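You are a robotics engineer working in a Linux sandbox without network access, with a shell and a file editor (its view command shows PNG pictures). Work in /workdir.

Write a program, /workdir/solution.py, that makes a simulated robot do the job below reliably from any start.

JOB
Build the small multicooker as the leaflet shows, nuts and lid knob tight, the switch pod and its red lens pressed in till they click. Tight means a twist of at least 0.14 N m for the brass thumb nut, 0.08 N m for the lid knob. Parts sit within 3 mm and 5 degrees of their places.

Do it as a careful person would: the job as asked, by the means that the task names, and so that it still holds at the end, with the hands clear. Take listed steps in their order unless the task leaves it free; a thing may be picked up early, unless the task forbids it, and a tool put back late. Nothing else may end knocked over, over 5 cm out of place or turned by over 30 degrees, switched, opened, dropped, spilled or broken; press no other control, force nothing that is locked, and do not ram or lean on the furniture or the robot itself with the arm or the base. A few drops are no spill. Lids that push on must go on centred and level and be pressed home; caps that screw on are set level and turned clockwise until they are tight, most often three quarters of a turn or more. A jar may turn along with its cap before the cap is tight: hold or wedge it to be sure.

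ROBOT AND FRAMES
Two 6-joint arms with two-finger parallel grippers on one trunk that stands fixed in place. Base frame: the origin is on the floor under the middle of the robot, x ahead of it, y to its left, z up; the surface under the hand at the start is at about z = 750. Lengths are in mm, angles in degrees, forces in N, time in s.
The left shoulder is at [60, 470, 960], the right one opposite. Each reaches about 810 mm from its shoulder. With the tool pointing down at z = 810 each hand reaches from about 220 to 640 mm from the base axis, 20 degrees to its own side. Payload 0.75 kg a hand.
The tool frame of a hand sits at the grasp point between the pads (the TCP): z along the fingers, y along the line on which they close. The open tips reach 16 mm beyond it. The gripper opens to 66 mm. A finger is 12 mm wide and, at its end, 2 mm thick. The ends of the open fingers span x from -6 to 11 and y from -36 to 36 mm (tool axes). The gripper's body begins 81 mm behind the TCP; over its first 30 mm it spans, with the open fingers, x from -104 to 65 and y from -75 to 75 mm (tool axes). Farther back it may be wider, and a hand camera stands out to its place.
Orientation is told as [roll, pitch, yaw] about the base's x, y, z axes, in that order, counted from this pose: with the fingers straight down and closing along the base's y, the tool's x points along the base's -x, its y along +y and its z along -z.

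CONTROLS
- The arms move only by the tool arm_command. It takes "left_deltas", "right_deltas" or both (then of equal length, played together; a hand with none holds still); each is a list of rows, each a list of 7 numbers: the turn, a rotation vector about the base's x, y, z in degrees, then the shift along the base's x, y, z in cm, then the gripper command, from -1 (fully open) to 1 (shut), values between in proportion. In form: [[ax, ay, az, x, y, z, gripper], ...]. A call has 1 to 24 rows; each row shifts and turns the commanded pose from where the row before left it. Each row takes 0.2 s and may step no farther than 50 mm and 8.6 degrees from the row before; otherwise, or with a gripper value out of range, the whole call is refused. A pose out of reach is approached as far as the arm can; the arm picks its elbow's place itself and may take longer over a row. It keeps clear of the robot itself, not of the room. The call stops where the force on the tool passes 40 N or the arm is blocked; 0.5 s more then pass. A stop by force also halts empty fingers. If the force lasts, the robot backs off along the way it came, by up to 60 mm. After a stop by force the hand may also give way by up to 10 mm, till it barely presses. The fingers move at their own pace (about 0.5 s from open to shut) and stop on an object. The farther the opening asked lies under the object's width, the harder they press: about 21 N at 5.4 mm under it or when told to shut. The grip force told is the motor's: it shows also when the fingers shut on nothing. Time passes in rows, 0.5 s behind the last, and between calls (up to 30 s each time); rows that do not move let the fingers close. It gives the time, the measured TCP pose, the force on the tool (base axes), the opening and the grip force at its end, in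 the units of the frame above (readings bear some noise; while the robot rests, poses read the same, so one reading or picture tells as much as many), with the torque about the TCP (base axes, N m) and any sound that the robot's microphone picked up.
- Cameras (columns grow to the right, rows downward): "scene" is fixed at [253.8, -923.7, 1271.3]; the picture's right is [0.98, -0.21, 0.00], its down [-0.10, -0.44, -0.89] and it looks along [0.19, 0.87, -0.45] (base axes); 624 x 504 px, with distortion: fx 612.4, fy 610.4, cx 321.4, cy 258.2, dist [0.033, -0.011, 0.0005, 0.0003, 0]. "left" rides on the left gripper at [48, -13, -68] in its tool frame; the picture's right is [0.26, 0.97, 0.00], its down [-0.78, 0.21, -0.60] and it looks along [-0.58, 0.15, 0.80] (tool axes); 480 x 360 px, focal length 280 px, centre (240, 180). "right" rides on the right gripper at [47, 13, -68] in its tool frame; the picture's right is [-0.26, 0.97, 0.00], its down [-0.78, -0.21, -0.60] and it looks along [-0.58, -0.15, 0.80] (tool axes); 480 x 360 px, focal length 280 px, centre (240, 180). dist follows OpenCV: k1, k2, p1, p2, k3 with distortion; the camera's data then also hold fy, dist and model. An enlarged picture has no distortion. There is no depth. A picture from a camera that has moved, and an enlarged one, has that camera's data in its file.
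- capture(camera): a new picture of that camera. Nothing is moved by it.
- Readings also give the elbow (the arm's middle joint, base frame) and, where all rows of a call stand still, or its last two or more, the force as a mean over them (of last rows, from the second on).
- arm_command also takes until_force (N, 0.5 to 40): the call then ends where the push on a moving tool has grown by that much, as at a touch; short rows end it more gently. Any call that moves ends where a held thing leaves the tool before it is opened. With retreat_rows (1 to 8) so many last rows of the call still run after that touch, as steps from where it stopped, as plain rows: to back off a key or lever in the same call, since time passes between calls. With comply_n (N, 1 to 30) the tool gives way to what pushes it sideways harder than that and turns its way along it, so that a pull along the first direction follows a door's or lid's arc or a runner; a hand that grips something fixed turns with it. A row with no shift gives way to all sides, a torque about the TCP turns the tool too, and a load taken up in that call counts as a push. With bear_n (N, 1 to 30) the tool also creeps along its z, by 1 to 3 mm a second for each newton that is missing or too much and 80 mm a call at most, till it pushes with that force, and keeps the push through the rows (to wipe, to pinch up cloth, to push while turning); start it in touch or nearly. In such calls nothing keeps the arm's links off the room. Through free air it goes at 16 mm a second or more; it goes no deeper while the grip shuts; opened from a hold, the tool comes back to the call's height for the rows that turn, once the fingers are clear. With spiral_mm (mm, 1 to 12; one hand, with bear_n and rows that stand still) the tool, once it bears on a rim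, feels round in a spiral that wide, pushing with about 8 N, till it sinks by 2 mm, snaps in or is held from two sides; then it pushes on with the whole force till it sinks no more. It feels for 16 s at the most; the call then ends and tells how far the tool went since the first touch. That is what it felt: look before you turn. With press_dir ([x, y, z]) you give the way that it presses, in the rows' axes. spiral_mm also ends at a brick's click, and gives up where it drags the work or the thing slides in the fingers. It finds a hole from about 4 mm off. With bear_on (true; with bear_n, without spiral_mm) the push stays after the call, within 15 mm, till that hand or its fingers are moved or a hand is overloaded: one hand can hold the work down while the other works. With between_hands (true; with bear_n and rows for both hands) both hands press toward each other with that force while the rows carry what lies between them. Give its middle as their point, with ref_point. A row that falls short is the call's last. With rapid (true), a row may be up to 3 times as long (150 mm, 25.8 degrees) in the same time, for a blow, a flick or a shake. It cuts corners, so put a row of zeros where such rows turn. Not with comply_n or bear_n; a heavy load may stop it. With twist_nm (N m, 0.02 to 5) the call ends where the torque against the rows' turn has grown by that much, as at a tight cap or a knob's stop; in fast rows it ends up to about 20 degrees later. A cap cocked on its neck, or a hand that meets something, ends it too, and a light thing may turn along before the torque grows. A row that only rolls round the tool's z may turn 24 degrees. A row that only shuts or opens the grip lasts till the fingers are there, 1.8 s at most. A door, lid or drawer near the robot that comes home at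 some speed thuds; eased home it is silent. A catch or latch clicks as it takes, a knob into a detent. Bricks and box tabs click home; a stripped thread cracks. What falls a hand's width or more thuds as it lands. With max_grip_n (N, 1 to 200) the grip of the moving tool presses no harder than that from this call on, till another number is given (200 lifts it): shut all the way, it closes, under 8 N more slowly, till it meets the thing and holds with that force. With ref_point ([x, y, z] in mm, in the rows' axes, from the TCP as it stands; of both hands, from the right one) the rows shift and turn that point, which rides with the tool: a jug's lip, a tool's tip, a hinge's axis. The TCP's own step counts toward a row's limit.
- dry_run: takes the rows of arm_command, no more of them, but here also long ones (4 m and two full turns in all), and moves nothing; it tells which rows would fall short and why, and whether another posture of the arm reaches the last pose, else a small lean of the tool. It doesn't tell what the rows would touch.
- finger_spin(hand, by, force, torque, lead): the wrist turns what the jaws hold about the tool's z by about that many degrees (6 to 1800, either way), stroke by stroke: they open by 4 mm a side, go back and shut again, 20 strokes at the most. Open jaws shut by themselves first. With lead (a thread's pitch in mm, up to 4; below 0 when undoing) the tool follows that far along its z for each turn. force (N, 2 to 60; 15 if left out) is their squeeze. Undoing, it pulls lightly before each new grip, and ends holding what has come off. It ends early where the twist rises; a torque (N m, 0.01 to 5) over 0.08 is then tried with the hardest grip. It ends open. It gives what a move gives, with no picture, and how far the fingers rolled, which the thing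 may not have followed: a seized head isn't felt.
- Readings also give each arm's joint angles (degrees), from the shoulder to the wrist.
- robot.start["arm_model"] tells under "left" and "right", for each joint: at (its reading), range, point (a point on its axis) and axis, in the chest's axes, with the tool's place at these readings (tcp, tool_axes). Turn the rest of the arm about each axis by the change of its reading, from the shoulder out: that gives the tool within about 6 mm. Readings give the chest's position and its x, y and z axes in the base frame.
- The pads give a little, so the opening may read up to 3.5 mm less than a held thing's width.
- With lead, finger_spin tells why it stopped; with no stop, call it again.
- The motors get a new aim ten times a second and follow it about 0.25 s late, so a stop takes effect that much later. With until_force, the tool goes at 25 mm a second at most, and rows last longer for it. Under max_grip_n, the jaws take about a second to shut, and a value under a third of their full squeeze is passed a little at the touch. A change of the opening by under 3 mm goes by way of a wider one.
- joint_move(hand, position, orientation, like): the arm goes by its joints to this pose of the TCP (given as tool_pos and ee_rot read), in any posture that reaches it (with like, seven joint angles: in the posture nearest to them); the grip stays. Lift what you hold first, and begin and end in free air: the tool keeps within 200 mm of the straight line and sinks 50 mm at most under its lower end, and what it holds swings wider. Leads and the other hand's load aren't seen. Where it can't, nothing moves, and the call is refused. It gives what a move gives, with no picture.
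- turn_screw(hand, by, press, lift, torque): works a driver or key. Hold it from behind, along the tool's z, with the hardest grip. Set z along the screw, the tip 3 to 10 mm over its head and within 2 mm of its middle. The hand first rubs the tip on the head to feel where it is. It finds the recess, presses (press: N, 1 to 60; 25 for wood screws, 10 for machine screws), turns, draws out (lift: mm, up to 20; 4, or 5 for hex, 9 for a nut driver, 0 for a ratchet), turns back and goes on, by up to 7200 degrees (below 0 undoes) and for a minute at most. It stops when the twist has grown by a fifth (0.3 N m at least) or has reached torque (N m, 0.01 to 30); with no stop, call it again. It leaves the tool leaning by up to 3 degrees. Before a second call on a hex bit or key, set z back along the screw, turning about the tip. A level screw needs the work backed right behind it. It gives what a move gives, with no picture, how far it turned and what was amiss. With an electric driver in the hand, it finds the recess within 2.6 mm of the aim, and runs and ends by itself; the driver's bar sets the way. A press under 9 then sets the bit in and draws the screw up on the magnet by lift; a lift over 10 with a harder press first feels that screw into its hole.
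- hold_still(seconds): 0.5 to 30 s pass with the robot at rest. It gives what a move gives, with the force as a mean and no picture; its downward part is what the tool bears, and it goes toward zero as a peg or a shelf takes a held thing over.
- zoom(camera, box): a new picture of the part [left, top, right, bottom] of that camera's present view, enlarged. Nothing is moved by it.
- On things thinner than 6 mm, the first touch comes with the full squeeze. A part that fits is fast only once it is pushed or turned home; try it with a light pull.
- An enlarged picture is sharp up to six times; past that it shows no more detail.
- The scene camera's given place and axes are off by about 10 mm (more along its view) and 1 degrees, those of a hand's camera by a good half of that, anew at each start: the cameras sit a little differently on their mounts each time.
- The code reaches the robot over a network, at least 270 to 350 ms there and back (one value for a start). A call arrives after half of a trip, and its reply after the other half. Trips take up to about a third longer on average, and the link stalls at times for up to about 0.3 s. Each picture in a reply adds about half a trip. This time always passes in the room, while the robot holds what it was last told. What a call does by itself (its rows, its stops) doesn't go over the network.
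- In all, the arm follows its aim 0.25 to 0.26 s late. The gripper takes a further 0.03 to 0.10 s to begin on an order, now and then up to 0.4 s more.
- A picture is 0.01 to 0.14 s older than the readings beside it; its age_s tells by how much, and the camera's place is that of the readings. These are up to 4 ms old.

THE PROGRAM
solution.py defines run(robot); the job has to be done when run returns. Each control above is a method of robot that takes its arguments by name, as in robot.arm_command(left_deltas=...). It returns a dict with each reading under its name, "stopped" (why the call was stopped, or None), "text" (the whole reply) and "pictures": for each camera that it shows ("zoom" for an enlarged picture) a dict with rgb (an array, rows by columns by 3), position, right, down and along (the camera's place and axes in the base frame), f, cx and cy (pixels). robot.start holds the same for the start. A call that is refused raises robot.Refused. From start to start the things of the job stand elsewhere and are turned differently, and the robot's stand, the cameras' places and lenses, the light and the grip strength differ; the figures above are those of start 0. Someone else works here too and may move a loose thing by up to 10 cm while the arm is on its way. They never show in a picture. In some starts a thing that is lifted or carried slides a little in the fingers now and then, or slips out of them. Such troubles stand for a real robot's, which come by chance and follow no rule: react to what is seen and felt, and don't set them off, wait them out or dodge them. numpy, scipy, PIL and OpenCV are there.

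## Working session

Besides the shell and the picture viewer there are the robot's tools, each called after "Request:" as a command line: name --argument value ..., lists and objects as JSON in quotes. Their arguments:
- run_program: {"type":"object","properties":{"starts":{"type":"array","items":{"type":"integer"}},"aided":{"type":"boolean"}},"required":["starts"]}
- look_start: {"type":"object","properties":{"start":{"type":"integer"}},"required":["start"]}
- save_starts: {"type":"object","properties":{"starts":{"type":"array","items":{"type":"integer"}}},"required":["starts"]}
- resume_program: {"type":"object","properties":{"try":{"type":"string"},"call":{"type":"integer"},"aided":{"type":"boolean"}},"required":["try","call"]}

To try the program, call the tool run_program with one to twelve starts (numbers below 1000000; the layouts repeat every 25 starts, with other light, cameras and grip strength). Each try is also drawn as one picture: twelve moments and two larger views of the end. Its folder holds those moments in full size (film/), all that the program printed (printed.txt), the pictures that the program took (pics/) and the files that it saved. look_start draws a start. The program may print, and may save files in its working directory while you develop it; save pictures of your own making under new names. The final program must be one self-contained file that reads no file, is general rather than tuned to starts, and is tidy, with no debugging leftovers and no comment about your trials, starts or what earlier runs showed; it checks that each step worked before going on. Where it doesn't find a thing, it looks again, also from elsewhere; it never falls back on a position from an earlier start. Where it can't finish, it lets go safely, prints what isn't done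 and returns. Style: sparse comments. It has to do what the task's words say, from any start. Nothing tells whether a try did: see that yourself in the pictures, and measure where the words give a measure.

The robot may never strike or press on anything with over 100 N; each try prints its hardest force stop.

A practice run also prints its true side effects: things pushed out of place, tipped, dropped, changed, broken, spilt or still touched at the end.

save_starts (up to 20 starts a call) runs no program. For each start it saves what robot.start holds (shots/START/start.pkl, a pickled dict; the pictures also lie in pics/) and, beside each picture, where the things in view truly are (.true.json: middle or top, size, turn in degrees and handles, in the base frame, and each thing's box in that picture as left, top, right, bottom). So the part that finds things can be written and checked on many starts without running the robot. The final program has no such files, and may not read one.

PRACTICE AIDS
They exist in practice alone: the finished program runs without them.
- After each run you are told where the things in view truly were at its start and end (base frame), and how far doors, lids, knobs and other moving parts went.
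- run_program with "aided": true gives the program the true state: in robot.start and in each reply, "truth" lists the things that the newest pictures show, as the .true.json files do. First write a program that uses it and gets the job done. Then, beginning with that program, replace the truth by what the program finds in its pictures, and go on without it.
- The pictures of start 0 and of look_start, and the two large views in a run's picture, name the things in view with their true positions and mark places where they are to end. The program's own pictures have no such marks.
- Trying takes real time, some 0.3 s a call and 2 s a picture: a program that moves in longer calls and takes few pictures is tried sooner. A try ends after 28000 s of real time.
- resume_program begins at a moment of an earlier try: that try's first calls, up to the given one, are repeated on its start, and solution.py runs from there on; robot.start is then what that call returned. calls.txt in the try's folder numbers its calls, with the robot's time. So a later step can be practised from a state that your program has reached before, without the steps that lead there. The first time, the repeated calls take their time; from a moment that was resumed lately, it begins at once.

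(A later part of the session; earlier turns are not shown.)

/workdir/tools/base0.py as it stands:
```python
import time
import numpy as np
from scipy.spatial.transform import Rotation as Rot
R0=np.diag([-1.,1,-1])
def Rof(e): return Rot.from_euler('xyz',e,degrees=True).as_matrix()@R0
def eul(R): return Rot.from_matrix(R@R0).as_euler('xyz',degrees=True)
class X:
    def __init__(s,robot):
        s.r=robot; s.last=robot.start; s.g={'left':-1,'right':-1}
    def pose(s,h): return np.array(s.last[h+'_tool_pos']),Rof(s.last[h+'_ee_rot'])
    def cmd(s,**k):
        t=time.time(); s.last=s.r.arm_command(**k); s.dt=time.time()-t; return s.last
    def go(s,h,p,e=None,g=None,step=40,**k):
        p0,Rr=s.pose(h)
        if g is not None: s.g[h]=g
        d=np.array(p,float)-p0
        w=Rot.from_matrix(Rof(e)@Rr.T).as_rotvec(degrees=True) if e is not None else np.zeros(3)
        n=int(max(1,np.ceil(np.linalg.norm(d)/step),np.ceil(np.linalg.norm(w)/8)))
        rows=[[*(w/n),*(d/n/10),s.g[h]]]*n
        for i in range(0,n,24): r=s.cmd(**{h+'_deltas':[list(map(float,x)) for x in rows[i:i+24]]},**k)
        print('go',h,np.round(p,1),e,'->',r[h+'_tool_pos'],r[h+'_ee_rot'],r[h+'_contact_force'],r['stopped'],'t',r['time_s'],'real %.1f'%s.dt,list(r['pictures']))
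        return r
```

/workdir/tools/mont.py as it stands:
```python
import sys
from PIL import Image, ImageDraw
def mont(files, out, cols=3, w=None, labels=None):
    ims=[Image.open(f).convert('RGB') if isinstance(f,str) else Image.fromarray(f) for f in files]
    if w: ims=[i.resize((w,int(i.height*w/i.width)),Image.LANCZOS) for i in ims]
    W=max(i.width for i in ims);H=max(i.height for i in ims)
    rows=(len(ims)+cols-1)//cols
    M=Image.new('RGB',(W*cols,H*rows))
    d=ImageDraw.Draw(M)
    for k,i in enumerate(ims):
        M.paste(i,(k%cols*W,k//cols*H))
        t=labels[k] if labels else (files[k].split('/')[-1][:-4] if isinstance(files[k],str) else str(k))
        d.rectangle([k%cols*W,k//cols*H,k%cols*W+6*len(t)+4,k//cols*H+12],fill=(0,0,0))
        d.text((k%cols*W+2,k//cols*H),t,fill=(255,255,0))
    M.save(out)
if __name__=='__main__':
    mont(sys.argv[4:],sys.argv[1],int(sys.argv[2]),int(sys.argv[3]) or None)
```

Request:
run_program --starts '[0]'

```text
start 0: the program ran to its end; ended at 27 s after 25 calls; force stops 0; side effects: none; picture: runs/003_start0/film.png
truly, at the start (base frame, mm): ceramic spacer middle [336.0, 174.0, 769.0], turned -58.0 degrees; ceramic spacer middle [300.0, 142.0, 769.0], turned -96.0 degrees; ceramic spacer middle [590.0, 161.0, 769.0], turned 115.0 degrees; coil spring middle [495.0, 175.0, 770.0], turned 6.0 degrees; heating plate middle [348.0, 380.0, 769.0], turned -90.0 degrees; round thermostat middle [387.0, 153.0, 774.0], turned 61.0 degrees; cooker shell middle [535.0, 332.0, 806.0], turned -90.0 degrees; small black pot middle [557.0, -160.0, 800.0], turned -166.0 degrees; steel lid middle [337.0, -390.0, 782.0], turned -115.0 degrees; drip cup middle [594.0, -439.0, 768.0],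 turned -92.0 degrees; paddle holder middle [613.0, -385.0, 785.0], turned -19.0 degrees; rice paddle middle [593.0, 29.0, 829.0], turned -90.0 degrees; brass thumb nut middle [430.0, -95.0, 771.0], turned 12.0 degrees; brass thumb nut middle [288.0, 22.0, 771.0], turned -64.0 degrees; brass thumb nut middle [406.0, -258.0, 771.0], turned 176.0 degrees; switch pod middle [596.0, -304.0, 785.0], turned -12.0 degrees
truly, at the end (base frame, mm): ceramic spacer middle [336.0, 174.0, 769.0], turned -58.0 degrees; ceramic spacer middle [300.0, 142.0, 769.0], turned -96.0 degrees; ceramic spacer middle [590.0, 161.0, 769.0], turned 115.0 degrees; coil spring middle [495.0, 175.0, 770.0], turned 6.0 degrees; heating plate middle [348.0, 380.0, 769.0], turned -90.0 degrees; round thermostat middle [387.0, 153.0, 774.0], turned 61.0 degrees; cooker shell middle [535.0, 332.0, 806.0], turned -90.0 degrees; small black pot middle [557.0, -160.0, 800.0], turned -166.0 degrees; steel lid middle [337.0, -390.0, 782.0], turned -115.0 degrees; drip cup middle [594.0, -439.0, 768.0], turned -92.0 degrees; paddle holder middle [613.0, -385.0, 785.0], turned -19.0 degrees; rice paddle middle [593.0, 29.0, 829.0], turned -90.0 degrees; brass thumb nut middle [430.0, -95.0, 771.0], turned 12.0 degrees; brass thumb nut middle [288.0, 22.0, 771.0], turned -64.0 degrees; brass thumb nut middle [406.0, -258.0, 771.0], turned 176.0 degrees; switch pod middle [596.0, -304.0, 785.0], turned -12.0 degrees
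go right [ 400 -300 1000] [0, 0, 0] -> [402.2, -297.2, 1001.6] [0.0, 0.5, -0.1] [4.2, 2.3, 0.9] None t 18.9 real 1.4 []
go left [560  30 960] [0, -20, 0] -> [524.5, 78.9, 974.2] [0.2, -15.0, -0.2] [-0.4, 0.8, -1.1] None t 21.2 real 1.7 []
go left [560  30 960] [0, -20, 0] -> [524.5, 79.3, 964.9] [1.0, -14.3, -0.3] [-1.9, 1.0, -0.2] None t 22.2 real 0.8 []
cap 1.7206780910491943 taken ['stopped', 'text', 'taken', 'pictures']
zoom 0.9495205879211426 2.00 times; it has an f, cx and cy of its own {'position': array([ 461.9,   65.8, 1021.2]), 'right': array([-0.2467,  0.9676, -0.0545]), 'down': array([0.5989, 0.1965, 0.7763]), 'along': array([ 0.7619,  0.1588, -0.628 ]), 'f': 559.6, 'cx': 480.0, 'cy': 360.0, 'age_s': 0.067, 'rgb': (360, 480, 3)}
zoom 1.2375462055206299 2.00 times; it has an f, cx and cy of its own {'position': array([ 461.9,   65.7, 1021.3]), 'right': array([-0.2466,  0.9676, -0.0549]), 'down': array([0.5987, 0.1966, 0.7765]), 'along': array([ 0.7621,  0.1586, -0.6278]), 'f': 559.6, 'cx': 0.0, 'cy': 360.0, 'age_s': 0.086, 'rgb': (360, 480, 3)}
zoom 1.111304759979248 2.00 times; it has an f, cx and cy of its own {'position': array([ 461.8,   65.7, 1021.4]), 'right': array([-0.2465,  0.9676, -0.0552]), 'down': array([0.5985, 0.1968, 0.7766]), 'along': array([ 0.7623,  0.1584, -0.6276]), 'f': 559.6, 'cx': 240.0, 'cy': 180.0, 'age_s': 0.071, 'rgb': (360, 480, 3)}
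time_s: 25.9
left_tool_pos: [525.5, 78.6, 967.5]
left_ee_rot: [0.6, -14.8, -0.3]
left_contact_force: [-0.2, 1.0, -0.3]
left_mean force: [-0.89, 0.45, -0.47]
left_wrist_torque: [0.02, 0.03, 0.0]
left_opening: 66.2
left_grasp_force: 0.0
left_joint angles: [43.5, 58.3, 0.0, 13.4, -10.5, 97.7, 40.9]
left_elbow: [270.6, 275.5, 1066.4]
right_tool_pos: [400.9, -298.0, 1001.4]
right_ee_rot: [0.1, 0.6, -0.1]
right_contact_force: [3.0, 2.7, 1.0]
right_mean force: [2.96, 1.88, 0.15]
right_wrist_torque: [-0.01, -0.05, -0.02]
right_opening: 66.0
right_grasp_force: 0.0
right_joint angles: [26.6, 5.6, 0.0, 94.4, 0.4, 80.7, 26.6]
right_elbow: [140.9, -430.1, 1252.8]
chest position: [-0.1, 0.0, 960.1]
chest axes: [[1.0, 0.0, 0.0], [0.0, 1.0, 0.0], [0.0, 0.0, 1.0]]
{'stopped': None, 'text': 'left hand would fall short: row 1 (row 1: the arm is stretched; short by 299.0 mm and 0.0 degrees; no clear posture reaches the last pose from here)', 'left hand would fall short': 'row 1 (row 1: the arm is stretched; short by 299.0 mm and 0.0 degrees; no clear posture reaches the last pose from here)', 'pictures': {}}
```

```bash
cd /workdir; head -45 runs/003_start0/printed.txt | cut -c1-400; cat runs/003_start0/calls.txt | head -30; python3 tools/mont.py tmp/m.png 2 0 runs/003_start0/pics/*_left.png runs/003_start0/pics/*zoom.png
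```

```text
go left [ 400  237 1032] None -> [399.7, 237.4, 1032.1] [0.7, 1.1, -0.2] [-1.1, -0.7, -0.2] None t 0.9 real 0.8 []
time_s: 0.9
left_tool_pos: [399.7, 237.4, 1032.1]
left_ee_rot: [0.7, 1.1, -0.2]
left_contact_force: [-1.1, -0.7, -0.2]
left_wrist_torque: [0.01, -0.03, 0.04]
left_opening: 66.2
left_grasp_force: 0.1
left_joint angles: [34.4, 11.1, 0.0, 81.0, 0.1, 89.2, 34.1]
left_elbow: [157.9, 403.7, 1241.2]
right_tool_pos: [386.1, -157.8, 976.8]
right_ee_rot: [-1.0, 0.7, 0.3]
right_contact_force: [0.1, -0.6, -0.5]
right_wrist_torque: [0.1, -0.01, 0.04]
right_opening: 66.0
right_grasp_force: 0.0
right_joint angles: [43.8, 20.1, 0.0, 78.5, -0.2, 82.6, 43.5]
right_elbow: [174.4, -359.7, 1222.9]
left joints allow a turn about the tool's z of: [210.0, -140.0]
chest position: [-0.1, 0.0, 960.1]
chest axes: [[1.0, 0.0, 0.0], [0.0, 1.0, 0.0], [0.0, 0.0, 1.0]]
['stopped', 'text', 'time_s', 'left_tool_pos', 'left_ee_rot', 'left_contact_force', 'left_wrist_torque', 'left_opening', 'left_grasp_force', 'left_joint angles', 'left_elbow', 'right_tool_pos', 'right_ee_rot', 'right_contact_force', 'right_wrist_torque', 'right_opening', 'right_grasp_force', 'right_joint angles', 'right_elbow', "left joints allow a turn about the tool's z of", 'chest position', 'c
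[399.7, 237.4, 1032.1] [0.7, 1.1, -0.2] 2.0
[399.7, 237.5, 1032.1] [0.7, 1.1, -0.2] 3.2
[399.7, 237.5, 1032.1] [0.7, 1.1, -0.2] 4.3
[399.5, 237.6, 1032.2] [0.7, 1.2, -0.2] 5.3
[399.6, 237.6, 1032.3] [0.7, 1.2, -0.2] 6.4
[400.7, 236.9, 1032.3] [0.7, 1.2, -0.2] 7.4
[400.9, 236.8, 1032.4] [0.7, 1.2, -0.2] 8.5
[402.0, 236.9, 1032.4] [0.7, 1.2, -0.3] 9.6
[403.3, 237.0, 1032.5] [0.7, 1.2, -0.3] 10.6
[403.5, 236.9, 1032.9] [0.7, 1.2, -0.3] 11.7
[403.4, 237.0, 1033.1] [0.7, 1.3, -0.3] 12.8
[403.0, 237.4, 1033.2] [0.8, 1.4, -0.3] 13.9
[403.2, 237.3, 1033.4] [0.8, 1.4, -0.3] 15.0
[402.9, 237.6, 1034.8] [0.9, 1.4, -0.3] 16.1
[402.8, 237.7, 1035.2] [0.9, 1.5, -0.3] 17.2
go right [ 400 -300 1000] [0, 0, 0] -> [402.2, -297.2, 1001.6] [0.0, 0.5, -0.1] [4.2, 2.3, 0.9] None t 18.9 real 1.4 []
go left [560  30 960] [0, -20, 0] -> [524.5, 78.9, 974.2] [0.2, -15.0, -0.2] [-0.4, 0.8, -1.1] None t 21.2 real 1.7 []
go left [560  30 960] [0, -20, 0] -> [524.5, 79.3, 964.9] [1.0, -14.3, -0.3] [-1.9, 1.0, -0.2] None t 22.2 real 0.8 []
cap 1.7206780910491943 taken ['stopped', 'text', 'taken', 'pictures']
zoom 0.9495205879211426 2.00 times; it has an f, cx and cy of its own {'position': array([ 461.9,   65.8, 1021.2]), 'right': array([-0.2467,  0.9676, -0.0545]), 'down': array([0.5989, 0.1965, 0.7763]), 'along': array([ 0.7619,  0.1588, -0.628 ]), 'f': 559.6, 'cx': 480.0, 'cy': 360.0, 'age_s': 0.067, 'rgb': (360, 480, 3)}
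zoom 1.2375462055206299 2.00 times; it has an f, cx and cy of its own {'position': array([ 461.9,   65.7, 1021.3]), 'right': array([-0.2466,  0.9676, -0.0549]), 'down': array([0.5987, 0.1966, 0.7765]), 'along': array([ 0.7621,  0.1586, -0.6278]), 'f': 559.6, 'cx': 0.0, 'cy': 360.0, 'age_s': 0.086, 'rgb': (360, 480, 3)}
zoom 1.111304759979248 2.00 times; it has an f, cx and cy of its own {'position': array([ 461.8,   65.7, 1021.4]), 'right': array([-0.2465,  0.9676, -0.0552]), 'down': array([0.5985, 0.1968, 0.7766]), 'along': array([ 0.7623,  0.1584, -0.6276]), 'f': 559.6, 'cx': 240.0, 'cy': 180.0, 'age_s': 0.071, 'rgb': (360, 480, 3)}
time_s: 25.9
1 0.9 s arm_command
2 2.0 s arm_command
3 3.2 s arm_command
4 4.3 s arm_command
5 5.3 s arm_command
6 6.4 s arm_command
7 7.4 s arm_command
8 8.5 s arm_command
9 9.6 s arm_command
10 10.6 s arm_command
11 11.7 s arm_command
12 12.8 s arm_command
13 13.9 s arm_command
14 15.0 s arm_command
15 16.1 s arm_command
16 17.2 s arm_command
17 18.9 s arm_command
18 21.2 s arm_command
19 22.2 s arm_command
20 22.7 s capture
21 23.2 s zoom
22 23.9 s zoom
23 24.4 s zoom
24 25.9 s hold_still
25 26.3 s dry_run
```

```bash
cd /workdir; python3 - <<'E'
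import pickle,json,numpy as np
for s in range(12):
    d=pickle.load(open(f'shots/{s}/start.pkl','rb'))
    m=d['arm_model']
    L=np.array(m['left']['point']); R=np.array(m['right']['point'])
    print(s,L[1],R[1],[round(np.linalg.norm(L[i]-L[j]),1) for i,j in((1,3),(3,4),(4,5),(5,6))],round(np.linalg.norm(L[6]-m['left']['tcp']),1),[ (c,d['pictures'][c]['f'],d['pictures'][c]['rgb'].shape) for c in d['pictures']])
E
python3 tools/mont.py tmp/m.png 3 0 shots/{7,8,9,10,11,0}/pics/000_scene.png
```

```text
0 [ 60. 470.   0.] [  60. -470.    0.] [np.float64(305.8), np.float64(199.9), np.float64(100.1), np.float64(104.7)] 95.0 [('scene', 612.4, (504, 624, 3)), ('right', 279.8, (360, 480, 3)), ('left', 279.8, (360, 480, 3))]
1 [ 60. 470.   0.] [  60. -470.    0.] [np.float64(305.9), np.float64(200.0), np.float64(100.0), np.float64(104.7)] 95.0 [('scene', 625.3, (504, 624, 3)), ('right', 279.8, (360, 480, 3)), ('left', 279.8, (360, 480, 3))]
2 [ 60. 470.   0.] [  60. -470.    0.] [np.float64(305.9), np.float64(200.0), np.float64(100.0), np.float64(104.7)] 95.0 [('scene', 637.0, (504, 624, 3)), ('right', 279.8, (360, 480, 3)), ('left', 279.8, (360, 480, 3))]
3 [ 60. 470.   0.] [  60. -470.    0.] [np.float64(305.9), np.float64(200.0), np.float64(100.0), np.float64(104.7)] 95.0 [('scene', 564.6, (504, 624, 3)), ('right', 279.8, (360, 480, 3)), ('left', 279.8, (360, 480, 3))]
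4 [ 60. 470.   0.] [  60. -470.    0.] [np.float64(305.8), np.float64(200.0), np.float64(100.0), np.float64(104.7)] 95.0 [('scene', 496.1, (504, 624, 3)), ('right', 279.8, (360, 480, 3)), ('left', 279.8, (360, 480, 3))]
5 [ 60. 470.   0.] [  60. -470.    0.] [np.float64(305.9), np.float64(199.9), np.float64(100.1), np.float64(104.8)] 94.9 [('scene', 516.2, (504, 624, 3)), ('right', 279.8, (360, 480, 3)), ('left', 279.8, (360, 480, 3))]
6 [ 60. 470.   0.] [  60. -470.    0.] [np.float64(305.9), np.float64(199.9), np.float64(100.0), np.float64(104.7)] 95.0 [('scene', 677.0, (504, 624, 3)), ('right', 279.8, (360, 480, 3)), ('left', 279.8, (360, 480, 3))]
7 [ 60. 470.   0.] [  60. -470.    0.] [np.float64(305.9), np.float64(199.9), np.float64(100.1), np.float64(104.7)] 95.0 [('scene', 613.0, (504, 624, 3)), ('right', 279.8, (360, 480, 3)), ('left', 279.8, (360, 480, 3))]
8 [ 60. 470.   0.] [  60. -470.    0.] [np.float64(305.9), np.float64(199.9), np.float64(100.1), np.float64(104.7)] 95.0 [('scene', 604.2, (504, 624, 3)), ('right', 279.8, (360, 480, 3)), ('left', 279.8, (360, 480, 3))]
9 [ 60. 470.   0.] [  60. -470.    0.] [np.float64(305.8), np.float64(200.1), np.float64(100.0), np.float64(104.7)] 95.0 [('scene', 588.0, (504, 624, 3)), ('right', 279.8, (360, 480, 3)), ('left', 279.8, (360, 480, 3))]
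10 [ 60. 470.   0.] [  60. -470.    0.] [np.float64(305.9), np.float64(200.0), np.float64(100.1), np.float64(104.7)] 95.0 [('scene', 553.0, (504, 624, 3)), ('right', 279.8, (360, 480, 3)), ('left', 279.8, (360, 480, 3))]
11 [ 60. 470.   0.] [  60. -470.    0.] [np.float64(305.9), np.float64(200.0), np.float64(100.0), np.float64(104.8)] 95.0 [('scene', 563.7, (504, 624, 3)), ('right', 279.8, (360, 480, 3)), ('left', 279.8, (360, 480, 3))]
```

View /workdir/tmp/m.png

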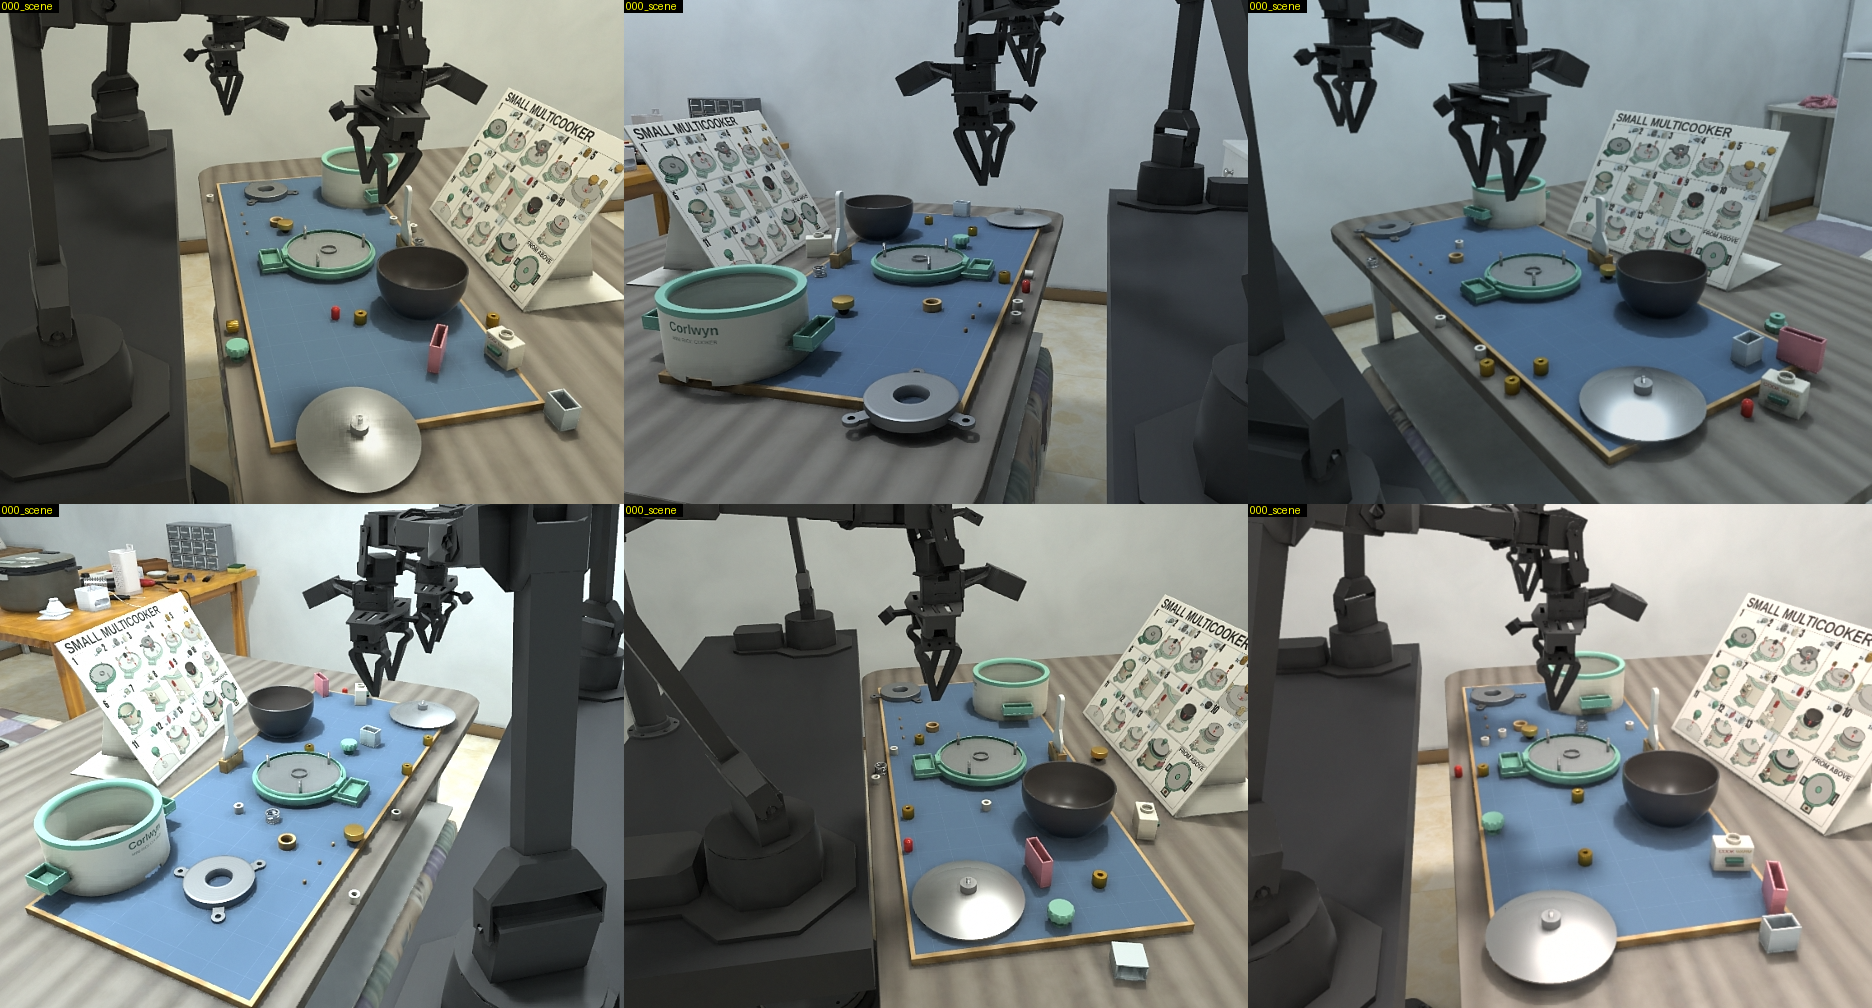

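```bash
cd /workdir; cat >> tools/base0.py <<'E'
CAMP={'left':np.array([48.,-13,-68]),'right':np.array([47.,13,-68])}
SH={'left':np.array([60,470,960.]),'right':np.array([60,-470,960.])}
def Ryl(yaw,lean):
    return Rot.from_euler('z',yaw,degrees=True).as_matrix()@Rot.from_euler('y',-lean,degrees=True).as_matrix()@R0
def look(x,h,tgt,dist,yaw,lean,g=None,zoom=None,cap=True):
    R=Ryl(yaw,lean); a=R@(-CAMP[h]/np.linalg.norm(CAMP[h]))
    p=np.array(tgt,float)-a*(dist-84)
    w=p-R[:,2]*199.7
    print('wrist dist %.0f'%np.linalg.norm(w-SH[h]))
    x.go(h,p,list(np.round(eul(R),1)),g)
    if cap: x.r.capture(camera=h)
    if zoom: x.r.zoom(camera=h,box=[240-240/zoom,180-180/zoom,240+240/zoom,180+180/zoom])
E
cat tools/base0.py > solution.py; cat >> solution.py <<'E'
def run(robot):
    x=X(robot)
    x.go('right',[300,-330,1000],[0,0,0])
    for b in ([0,90,120,186],[80,90,200,186],[0,160,120,256],[80,160,200,256],[130,140,250,236],[40,210,160,306],[120,200,240,296]):
        robot.zoom(camera='scene',box=b)
    B=[400,79,775]
    look(x,'left',B,230,-50,-25)
    look(x,'left',B,200,-50,0,zoom=3)
    look(x,'left',[345,79,790],130,-50,0,zoom=3)
    look(x,'left',[300,79,790],130,-70,-10,zoom=2)
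    x.go('left',[400,200,950],[0,0,0])
    look(x,'left',[475,236,770],140,-30,0,zoom=4,cap=False)
    look(x,'left',[415,278,769],140,-30,0,zoom=4,cap=False)
    x.go('left',[300,250,900],[0,0,0])
    look(x,'left',[207,250,762],140,-60,10,zoom=3,cap=False)
    x.go('left',[280,350,900],[0,0,0])
    look(x,'left',[298,439,769],200,0,-20)
    look(x,'left',[298,439,769],170,0,10)
    x.go('left',[400,440,950],[0,0,0])
    look(x,'left',[517,446,806],280,0,-20)
    look(x,'left',[517,446,806],260,-30,15)
    x.go('left',[450,200,1000],[0,0,-30])
    look(x,'left',[543,79,829],220,-40,20)
E
```

```text
(no output)
```

Request:
run_program --starts '[2]'

```text
start 2: the program ran to its end; ended at 44 s after 40 calls; force stops 0; side effects: none; picture: runs/004_start2/film.png
truly, at the start (base frame, mm): ceramic spacer middle [358.0, 261.0, 769.0], turned -90.0 degrees; ceramic spacer middle [415.0, 278.0, 769.0], turned 120.0 degrees; ceramic spacer middle [304.0, 196.0, 769.0], turned 47.0 degrees; coil spring middle [475.0, 236.0, 770.0], turned 179.0 degrees; heating plate middle [298.0, 439.0, 769.0], turned -170.0 degrees; round thermostat middle [207.0, 250.0, 762.0], turned 100.0 degrees; cooker shell middle [517.0, 446.0, 806.0], turned -113.0 degrees; small black pot middle [536.0, -100.0, 800.0], turned 6.0 degrees; steel lid middle [305.0, -342.0, 782.0], turned 114.0 degrees; drip cup middle [619.0, -265.0, 768.0], turned 25.0 degrees; paddle holder middle [607.0, -322.0, 779.0], turned -116.0 degrees; rice paddle middle [543.0, 79.0, 829.0], turned -90.0 degrees; brass thumb nut middle [369.0, -98.0, 771.0], turned -170.0 degrees; switch pod middle [452.0, -244.0, 785.0], turned -112.0 degrees; pilot lens middle [398.0, -63.0, 772.0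], turned 176.0 degrees; lid knob middle [498.0, -331.0, 774.0], turned 67.0 degrees
truly, at the end (base frame, mm): ceramic spacer middle [358.0, 261.0, 769.0], turned -90.0 degrees; ceramic spacer middle [465.0, 315.0, 769.0], turned 116.0 degrees; ceramic spacer middle [304.0, 196.0, 769.0], turned 47.0 degrees; coil spring middle [475.0, 236.0, 770.0], turned 179.0 degrees; heating plate middle [298.0, 439.0, 769.0], turned -170.0 degrees; round thermostat middle [207.0, 250.0, 762.0], turned 100.0 degrees; cooker shell middle [517.0, 446.0, 806.0], turned -113.0 degrees; small black pot middle [536.0, -100.0, 800.0], turned 6.0 degrees; steel lid middle [305.0, -342.0, 782.0], turned 114.0 degrees; drip cup middle [619.0, -265.0, 768.0], turned 25.0 degrees; paddle holder middle [607.0, -322.0, 779.0], turned -116.0 degrees; rice paddle middle [543.0, 79.0, 829.0], turned -90.0 degrees; brass thumb nut middle [369.0, -98.0, 771.0], turned -170.0 degrees; switch pod middle [452.0, -244.0, 785.0], turned -112.0 degrees; pilot lens middle [398.0, -63.0, 772.0], turned 176.0 degrees; lid knob middle [498.0, -331.0, 774.0], turned 67.0 degrees
344.5, 117.2, 864.1] [0.2, 0.7, -50.1] [4.0, -4.4, -0.8] None t 10.2 real 1.2 []
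wrist dist 463
go left [322.7  94.5 827.1] [np.float64(0.0), np.float64(0.0), np.float64(-50.0)] -> [321.6, 93.3, 838.0] [0.0, -1.3, -50.4] [0.5, -1.6, 2.3] None t 12.4 real 1.2 []
wrist dist 477
go left [286.7  94.8 831.1] [np.float64(0.0), np.float64(10.0), np.float64(-70.0)] -> [284.5, 99.2, 828.0] [-0.3, 10.2, -69.3] [-2.9, 5.0, 0.9] None t 14.9 real 1.5 []
go left [400 200 950] [0, 0, 0] -> [397.7, 196.9, 937.3] [2.1, 1.3, -1.2] [0.5, 0.2, -2.6] None t 18.6 real 2.6 []
wrist dist 448
go left [443.  244.5 815.2] [np.float64(0.0), np.float64(0.0), np.float64(-30.0)] -> [446.2, 241.1, 832.2] [-1.7, -1.6, -28.9] [0.8, -1.2, 1.3] None t 20.2 real 1.7 []
wrist dist 375
go left [383.  286.5 814.2] [np.float64(0.0), np.float64(0.0), np.float64(-30.0)] -> [382.0, 285.3, 807.6] [-0.2, 0.8, -30.2] [3.7, -2.3, -2.7] None t 22.0 real 2.3 []
go left [300 250 900] [0, 0, 0] -> [304.2, 252.5, 902.7] [0.8, -0.6, -0.6] [3.9, -2.8, -1.3] None t 24.2 real 1.1 []
wrist dist 194
go left [179.9 279.7 801. ] [np.float64(0.0), np.float64(-10.0), np.float64(-60.0)] -> [214.5, 272.1, 834.1] [-1.3, -7.3, -42.0] [2.2, -3.0, -0.9] None t 26.2 real 2.1 []
go left [280 350 900] [0, 0, 0] -> [272.5, 350.8, 894.3] [0.4, 0.7, -1.4] [0.0, 0.8, -1.8] None t 28.8 real 1.4 []
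wrist dist 300
go left [267.9 421.1 879.6] [np.float64(0.0), np.float64(20.0), np.float64(0.0)] -> [270.6, 420.2, 884.3] [-0.5, 19.1, 0.7] [-3.9, 0.7, 0.2] None t 30.4 real 1.2 []
wrist dist 163
go left [237.7 425.7 828.9] [np.float64(0.0), np.float64(-10.0), np.float64(0.0)] -> [240.9, 425.6, 830.6] [0.3, -9.6, 0.1] [3.7, 0.0, -2.2] None t 32.6 real 1.5 []
go left [400 440 950] [0, 0, 0] -> [394.2, 437.3, 944.8] [-0.2, 0.0, -0.2] [-4.8, -0.7, -1.4] None t 35.2 real 1.4 []
wrist dist 526
go left [466.2 415.8 992.9] [np.float64(0.0), np.float64(20.0), np.float64(0.0)] -> [469.5, 420.0, 991.9] [0.0, 20.0, -0.1] [-6.2, 1.6, -1.5] None t 36.7 real 1.1 []
wrist dist 323
go left [387.7 489.3 917.3] [np.float64(-0.0), np.float64(-15.0), np.float64(-30.0)] -> [390.6, 485.5, 917.5] [-1.0, -14.7, -29.7] [4.9, -0.2, -0.9] None t 39.3 real 1.6 []
go left [ 450  200 1000] [0, 0, -30] -> [448.4, 203.7, 996.7] [0.7, -0.1, -30.3] [-3.9, 4.1, -2.3] None t 42.3 real 1.7 []
wrist dist 462
go left [445.  133.9 905.7] [np.float64(0.0), np.float64(-20.0), np.float64(-40.0)] -> [445.6, 132.9, 905.7] [0.1, -19.6, -39.4] [1.2, -2.6, -0.5] None t 43.8 real 1.6 []
```

```bash
cd /workdir; ls runs/004_start2/pics/*.png | xargs -n1 basename | tr '\n' ' '; python3 tools/mont.py tmp/m.png 3 0 $(ls runs/004_start2/pics/*zoom.png | head -6);  python3 tools/mont.py tmp/m2.png 4 0 $(ls runs/004_start2/pics/*.png | tail -n +11)
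```

```text
000_left.png 000_right.png 000_scene.png 002_zoom.png 003_zoom.png 004_zoom.png 005_zoom.png 006_zoom.png 007_zoom.png 008_zoom.png 011_left.png 013_left.png 014_zoom.png 017_left.png 018_zoom.png 020_left.png 021_zoom.png 025_zoom.png 027_zoom.png 031_zoom.png 035_left.png 037_left.png 041_left.png 043_left.png 047_left.png 
```

View /workdir/tmp/m.png

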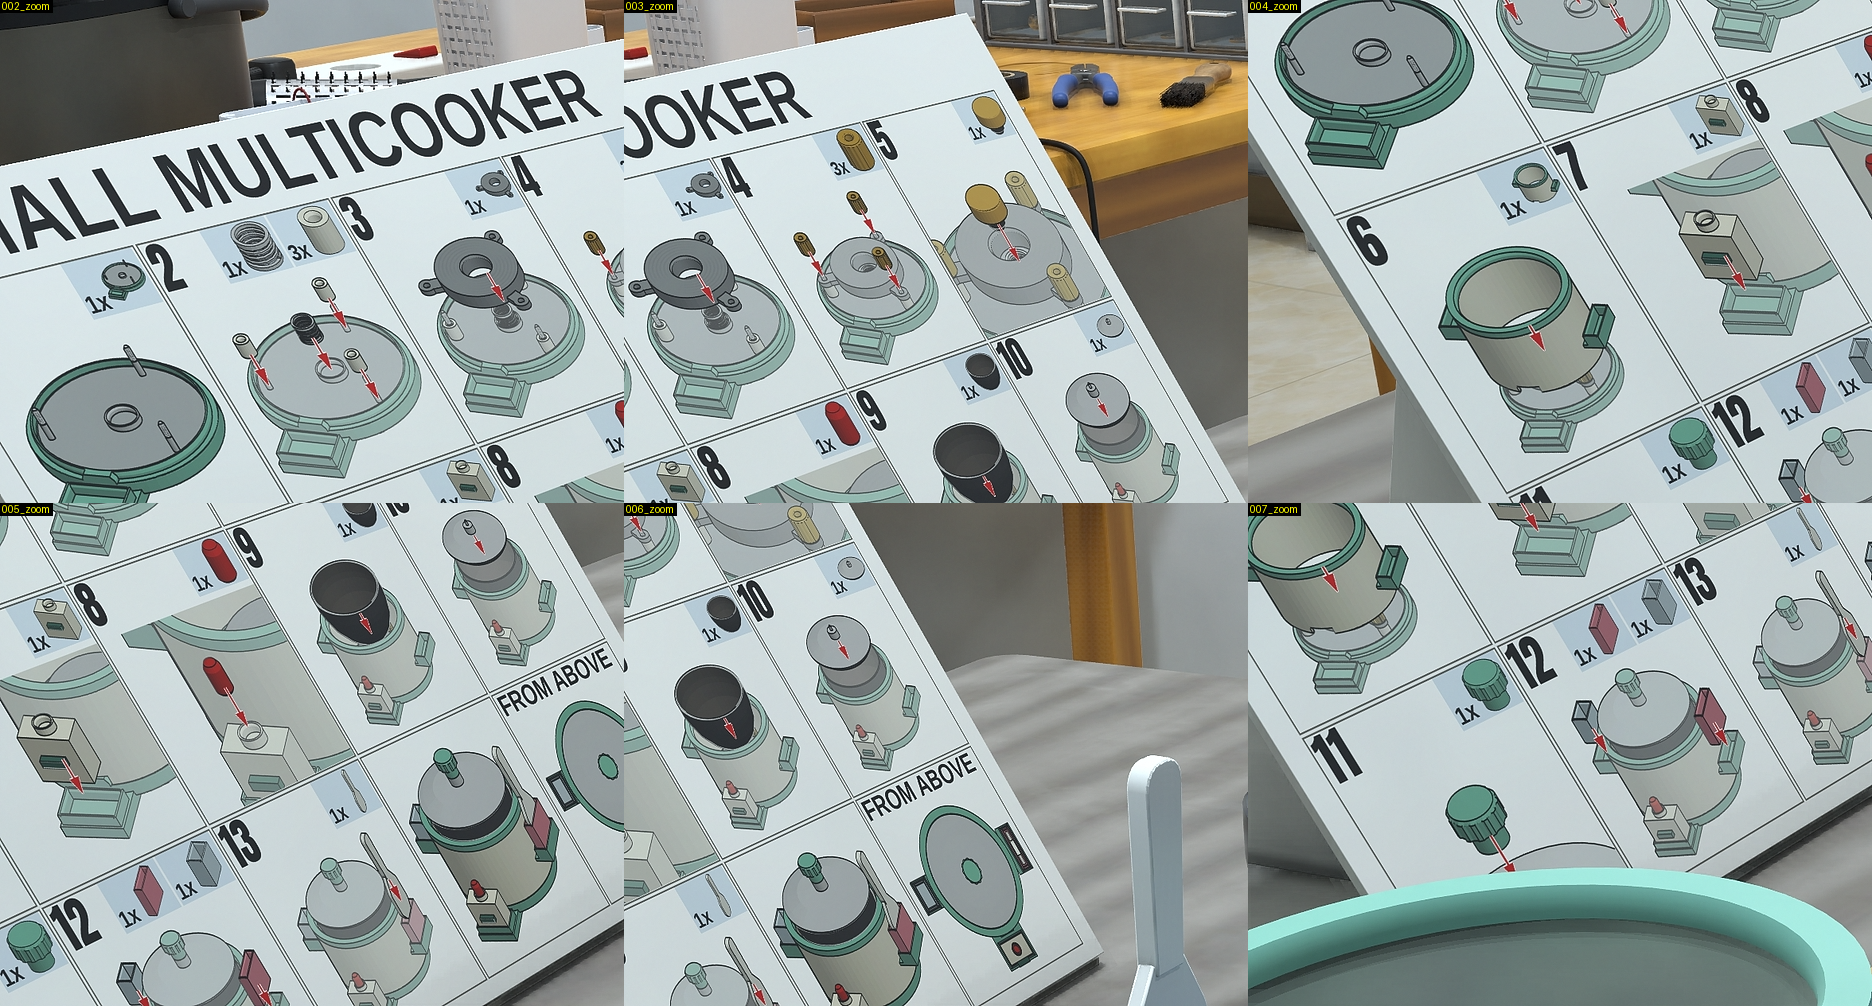

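View /workdir/tmp/m2.png

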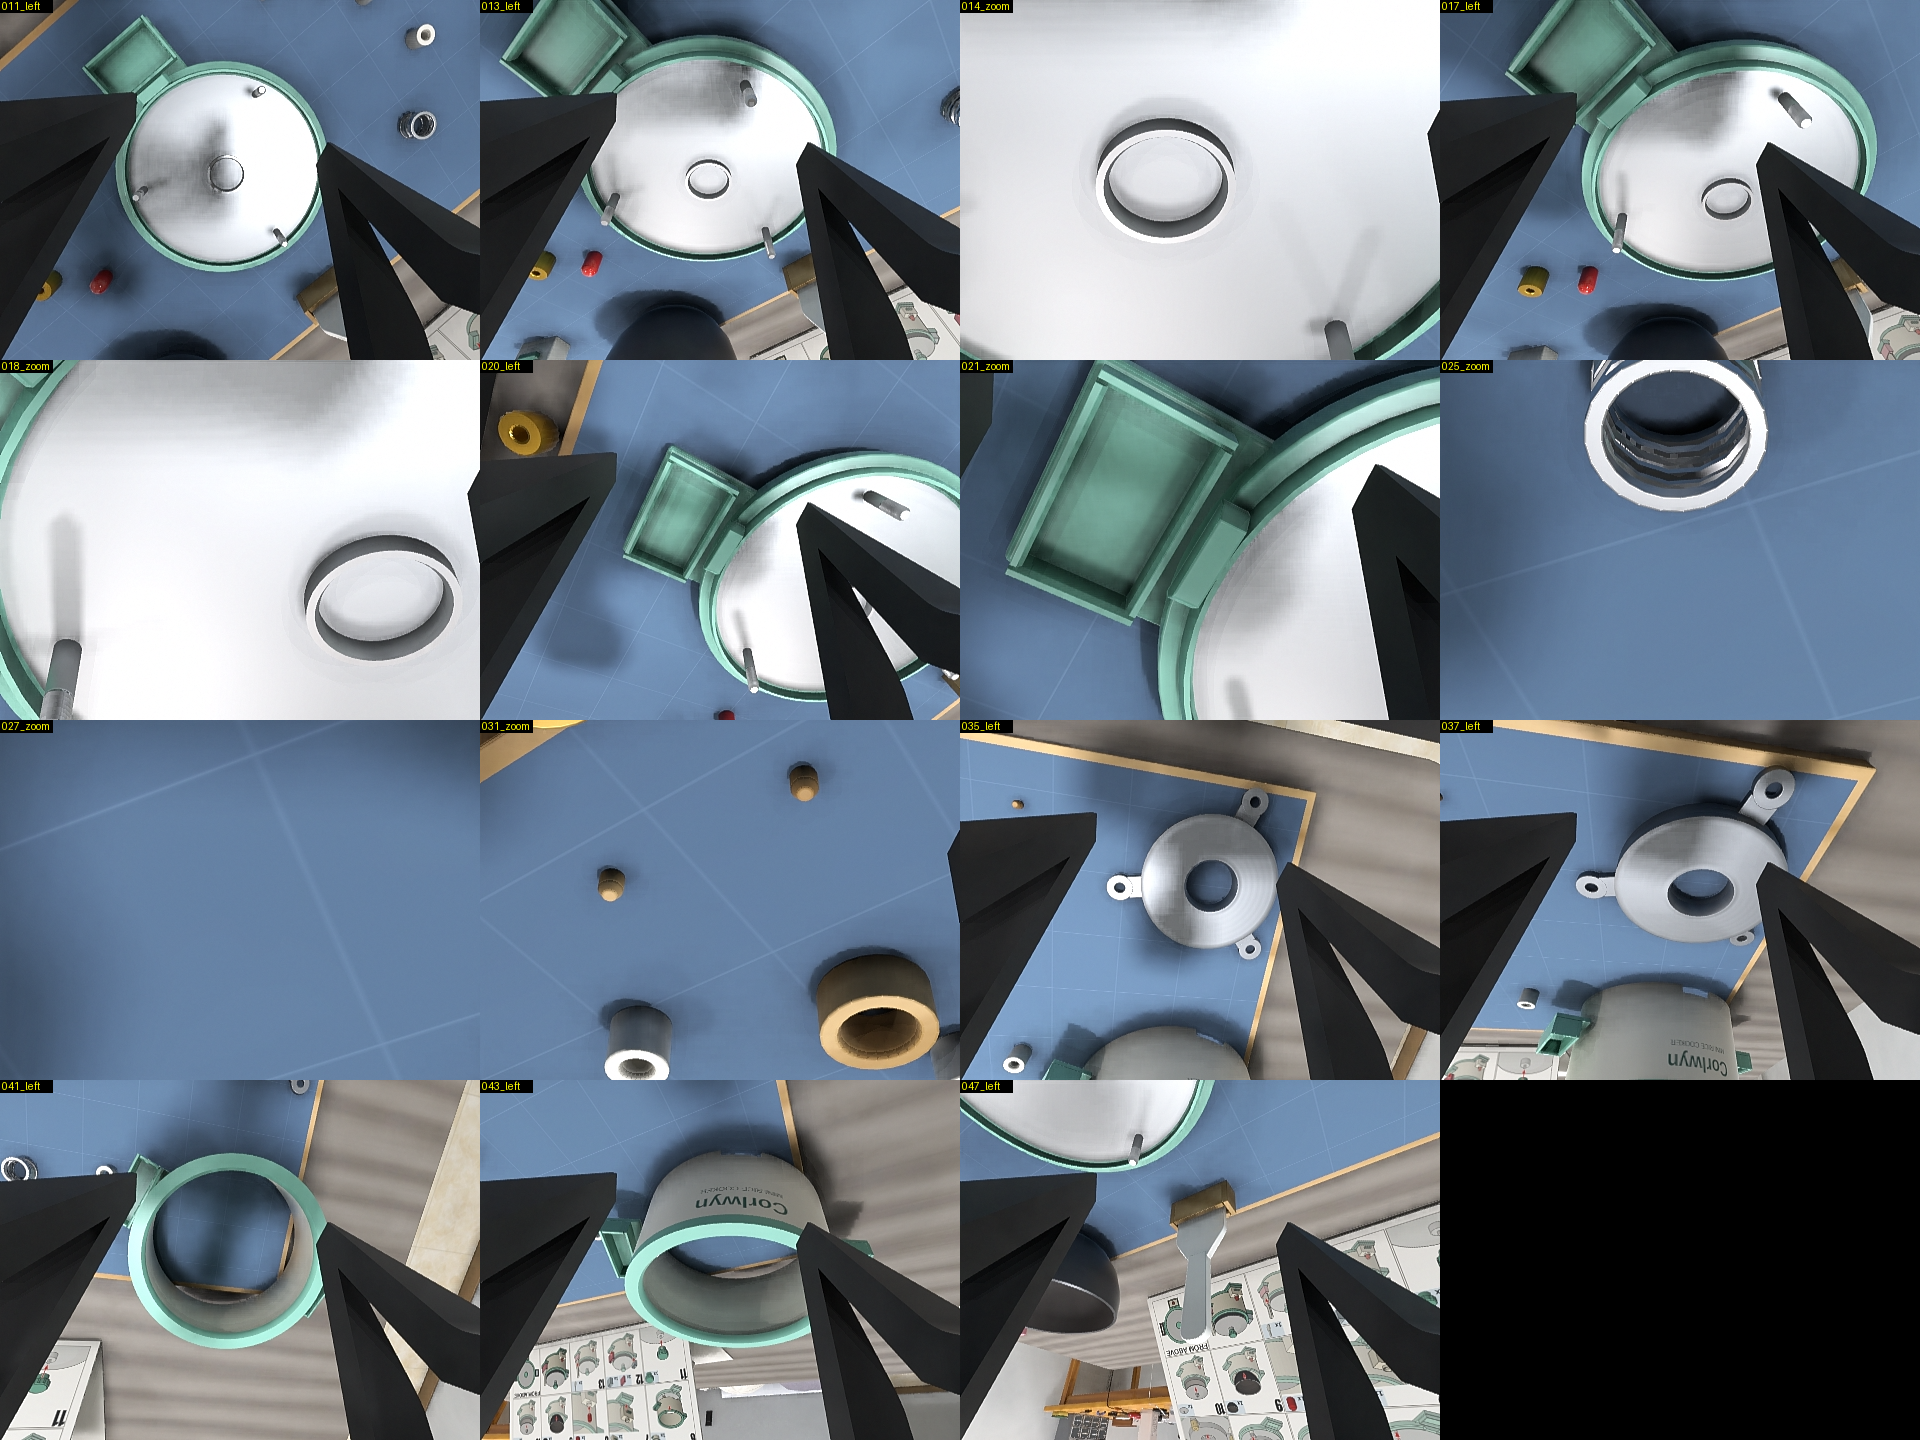

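```bash
cd /workdir; sed -i "s/    print('go',h,np.round(p,1),e,/    print('go',h,np.round(p,1),np.round(e,0) if e is not None else e,/" tools/base0.py; cat tools/base0.py > solution.py; cat >> solution.py <<'E'
def run(robot):
    x=X(robot)
    x.go('left',[300,330,1000],[0,0,0])
    x.go('right',[350,-130,920],[0,0,40])
    look(x,'right',[369,-98,771],150,40,0,zoom=4,cap=False)
    look(x,'right',[398,-63,772],150,40,0,zoom=4,cap=False)
    x.go('right',[370,-200,900],[0,0,40])
    look(x,'right',[452,-244,785],170,70,0,zoom=2.5,cap=False)
    x.go('right',[450,-244,900],[0,0,-20])
    look(x,'right',[452,-244,785],170,-70,0,zoom=2.5,cap=False)
    look(x,'right',[498,-331,774],160,-30,5,zoom=3,cap=False)
    look(x,'right',[607,-322,779],190,0,15,zoom=2.5,cap=False)
    look(x,'right',[619,-265,768],190,20,15,zoom=3,cap=False)
    x.go('right',[450,-200,950],[0,0,40])
    look(x,'right',[536,-100,810],220,40,0)
    x.go('right',[300,-330,900],[0,0,20])
    look(x,'right',[305,-342,782],170,20,0,zoom=4)
    x.go('right',[300,-330,1000],[0,0,0])
    x.go('left',[400,220,900],[0,0,-50],g=1)
    x.go('left',[400,195,772],[0,0,-90],step=15)
    x.go('left',[400,195,772],[0,0,-90],step=15)
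    robot.capture(camera='left')
    x.go('left',[400,140,772],[0,0,-90],step=5,until_force=15)
    robot.capture(camera='left')
    x.go('left',[400,200,900],[0,0,-50])
E
```

```text
(no output)
```

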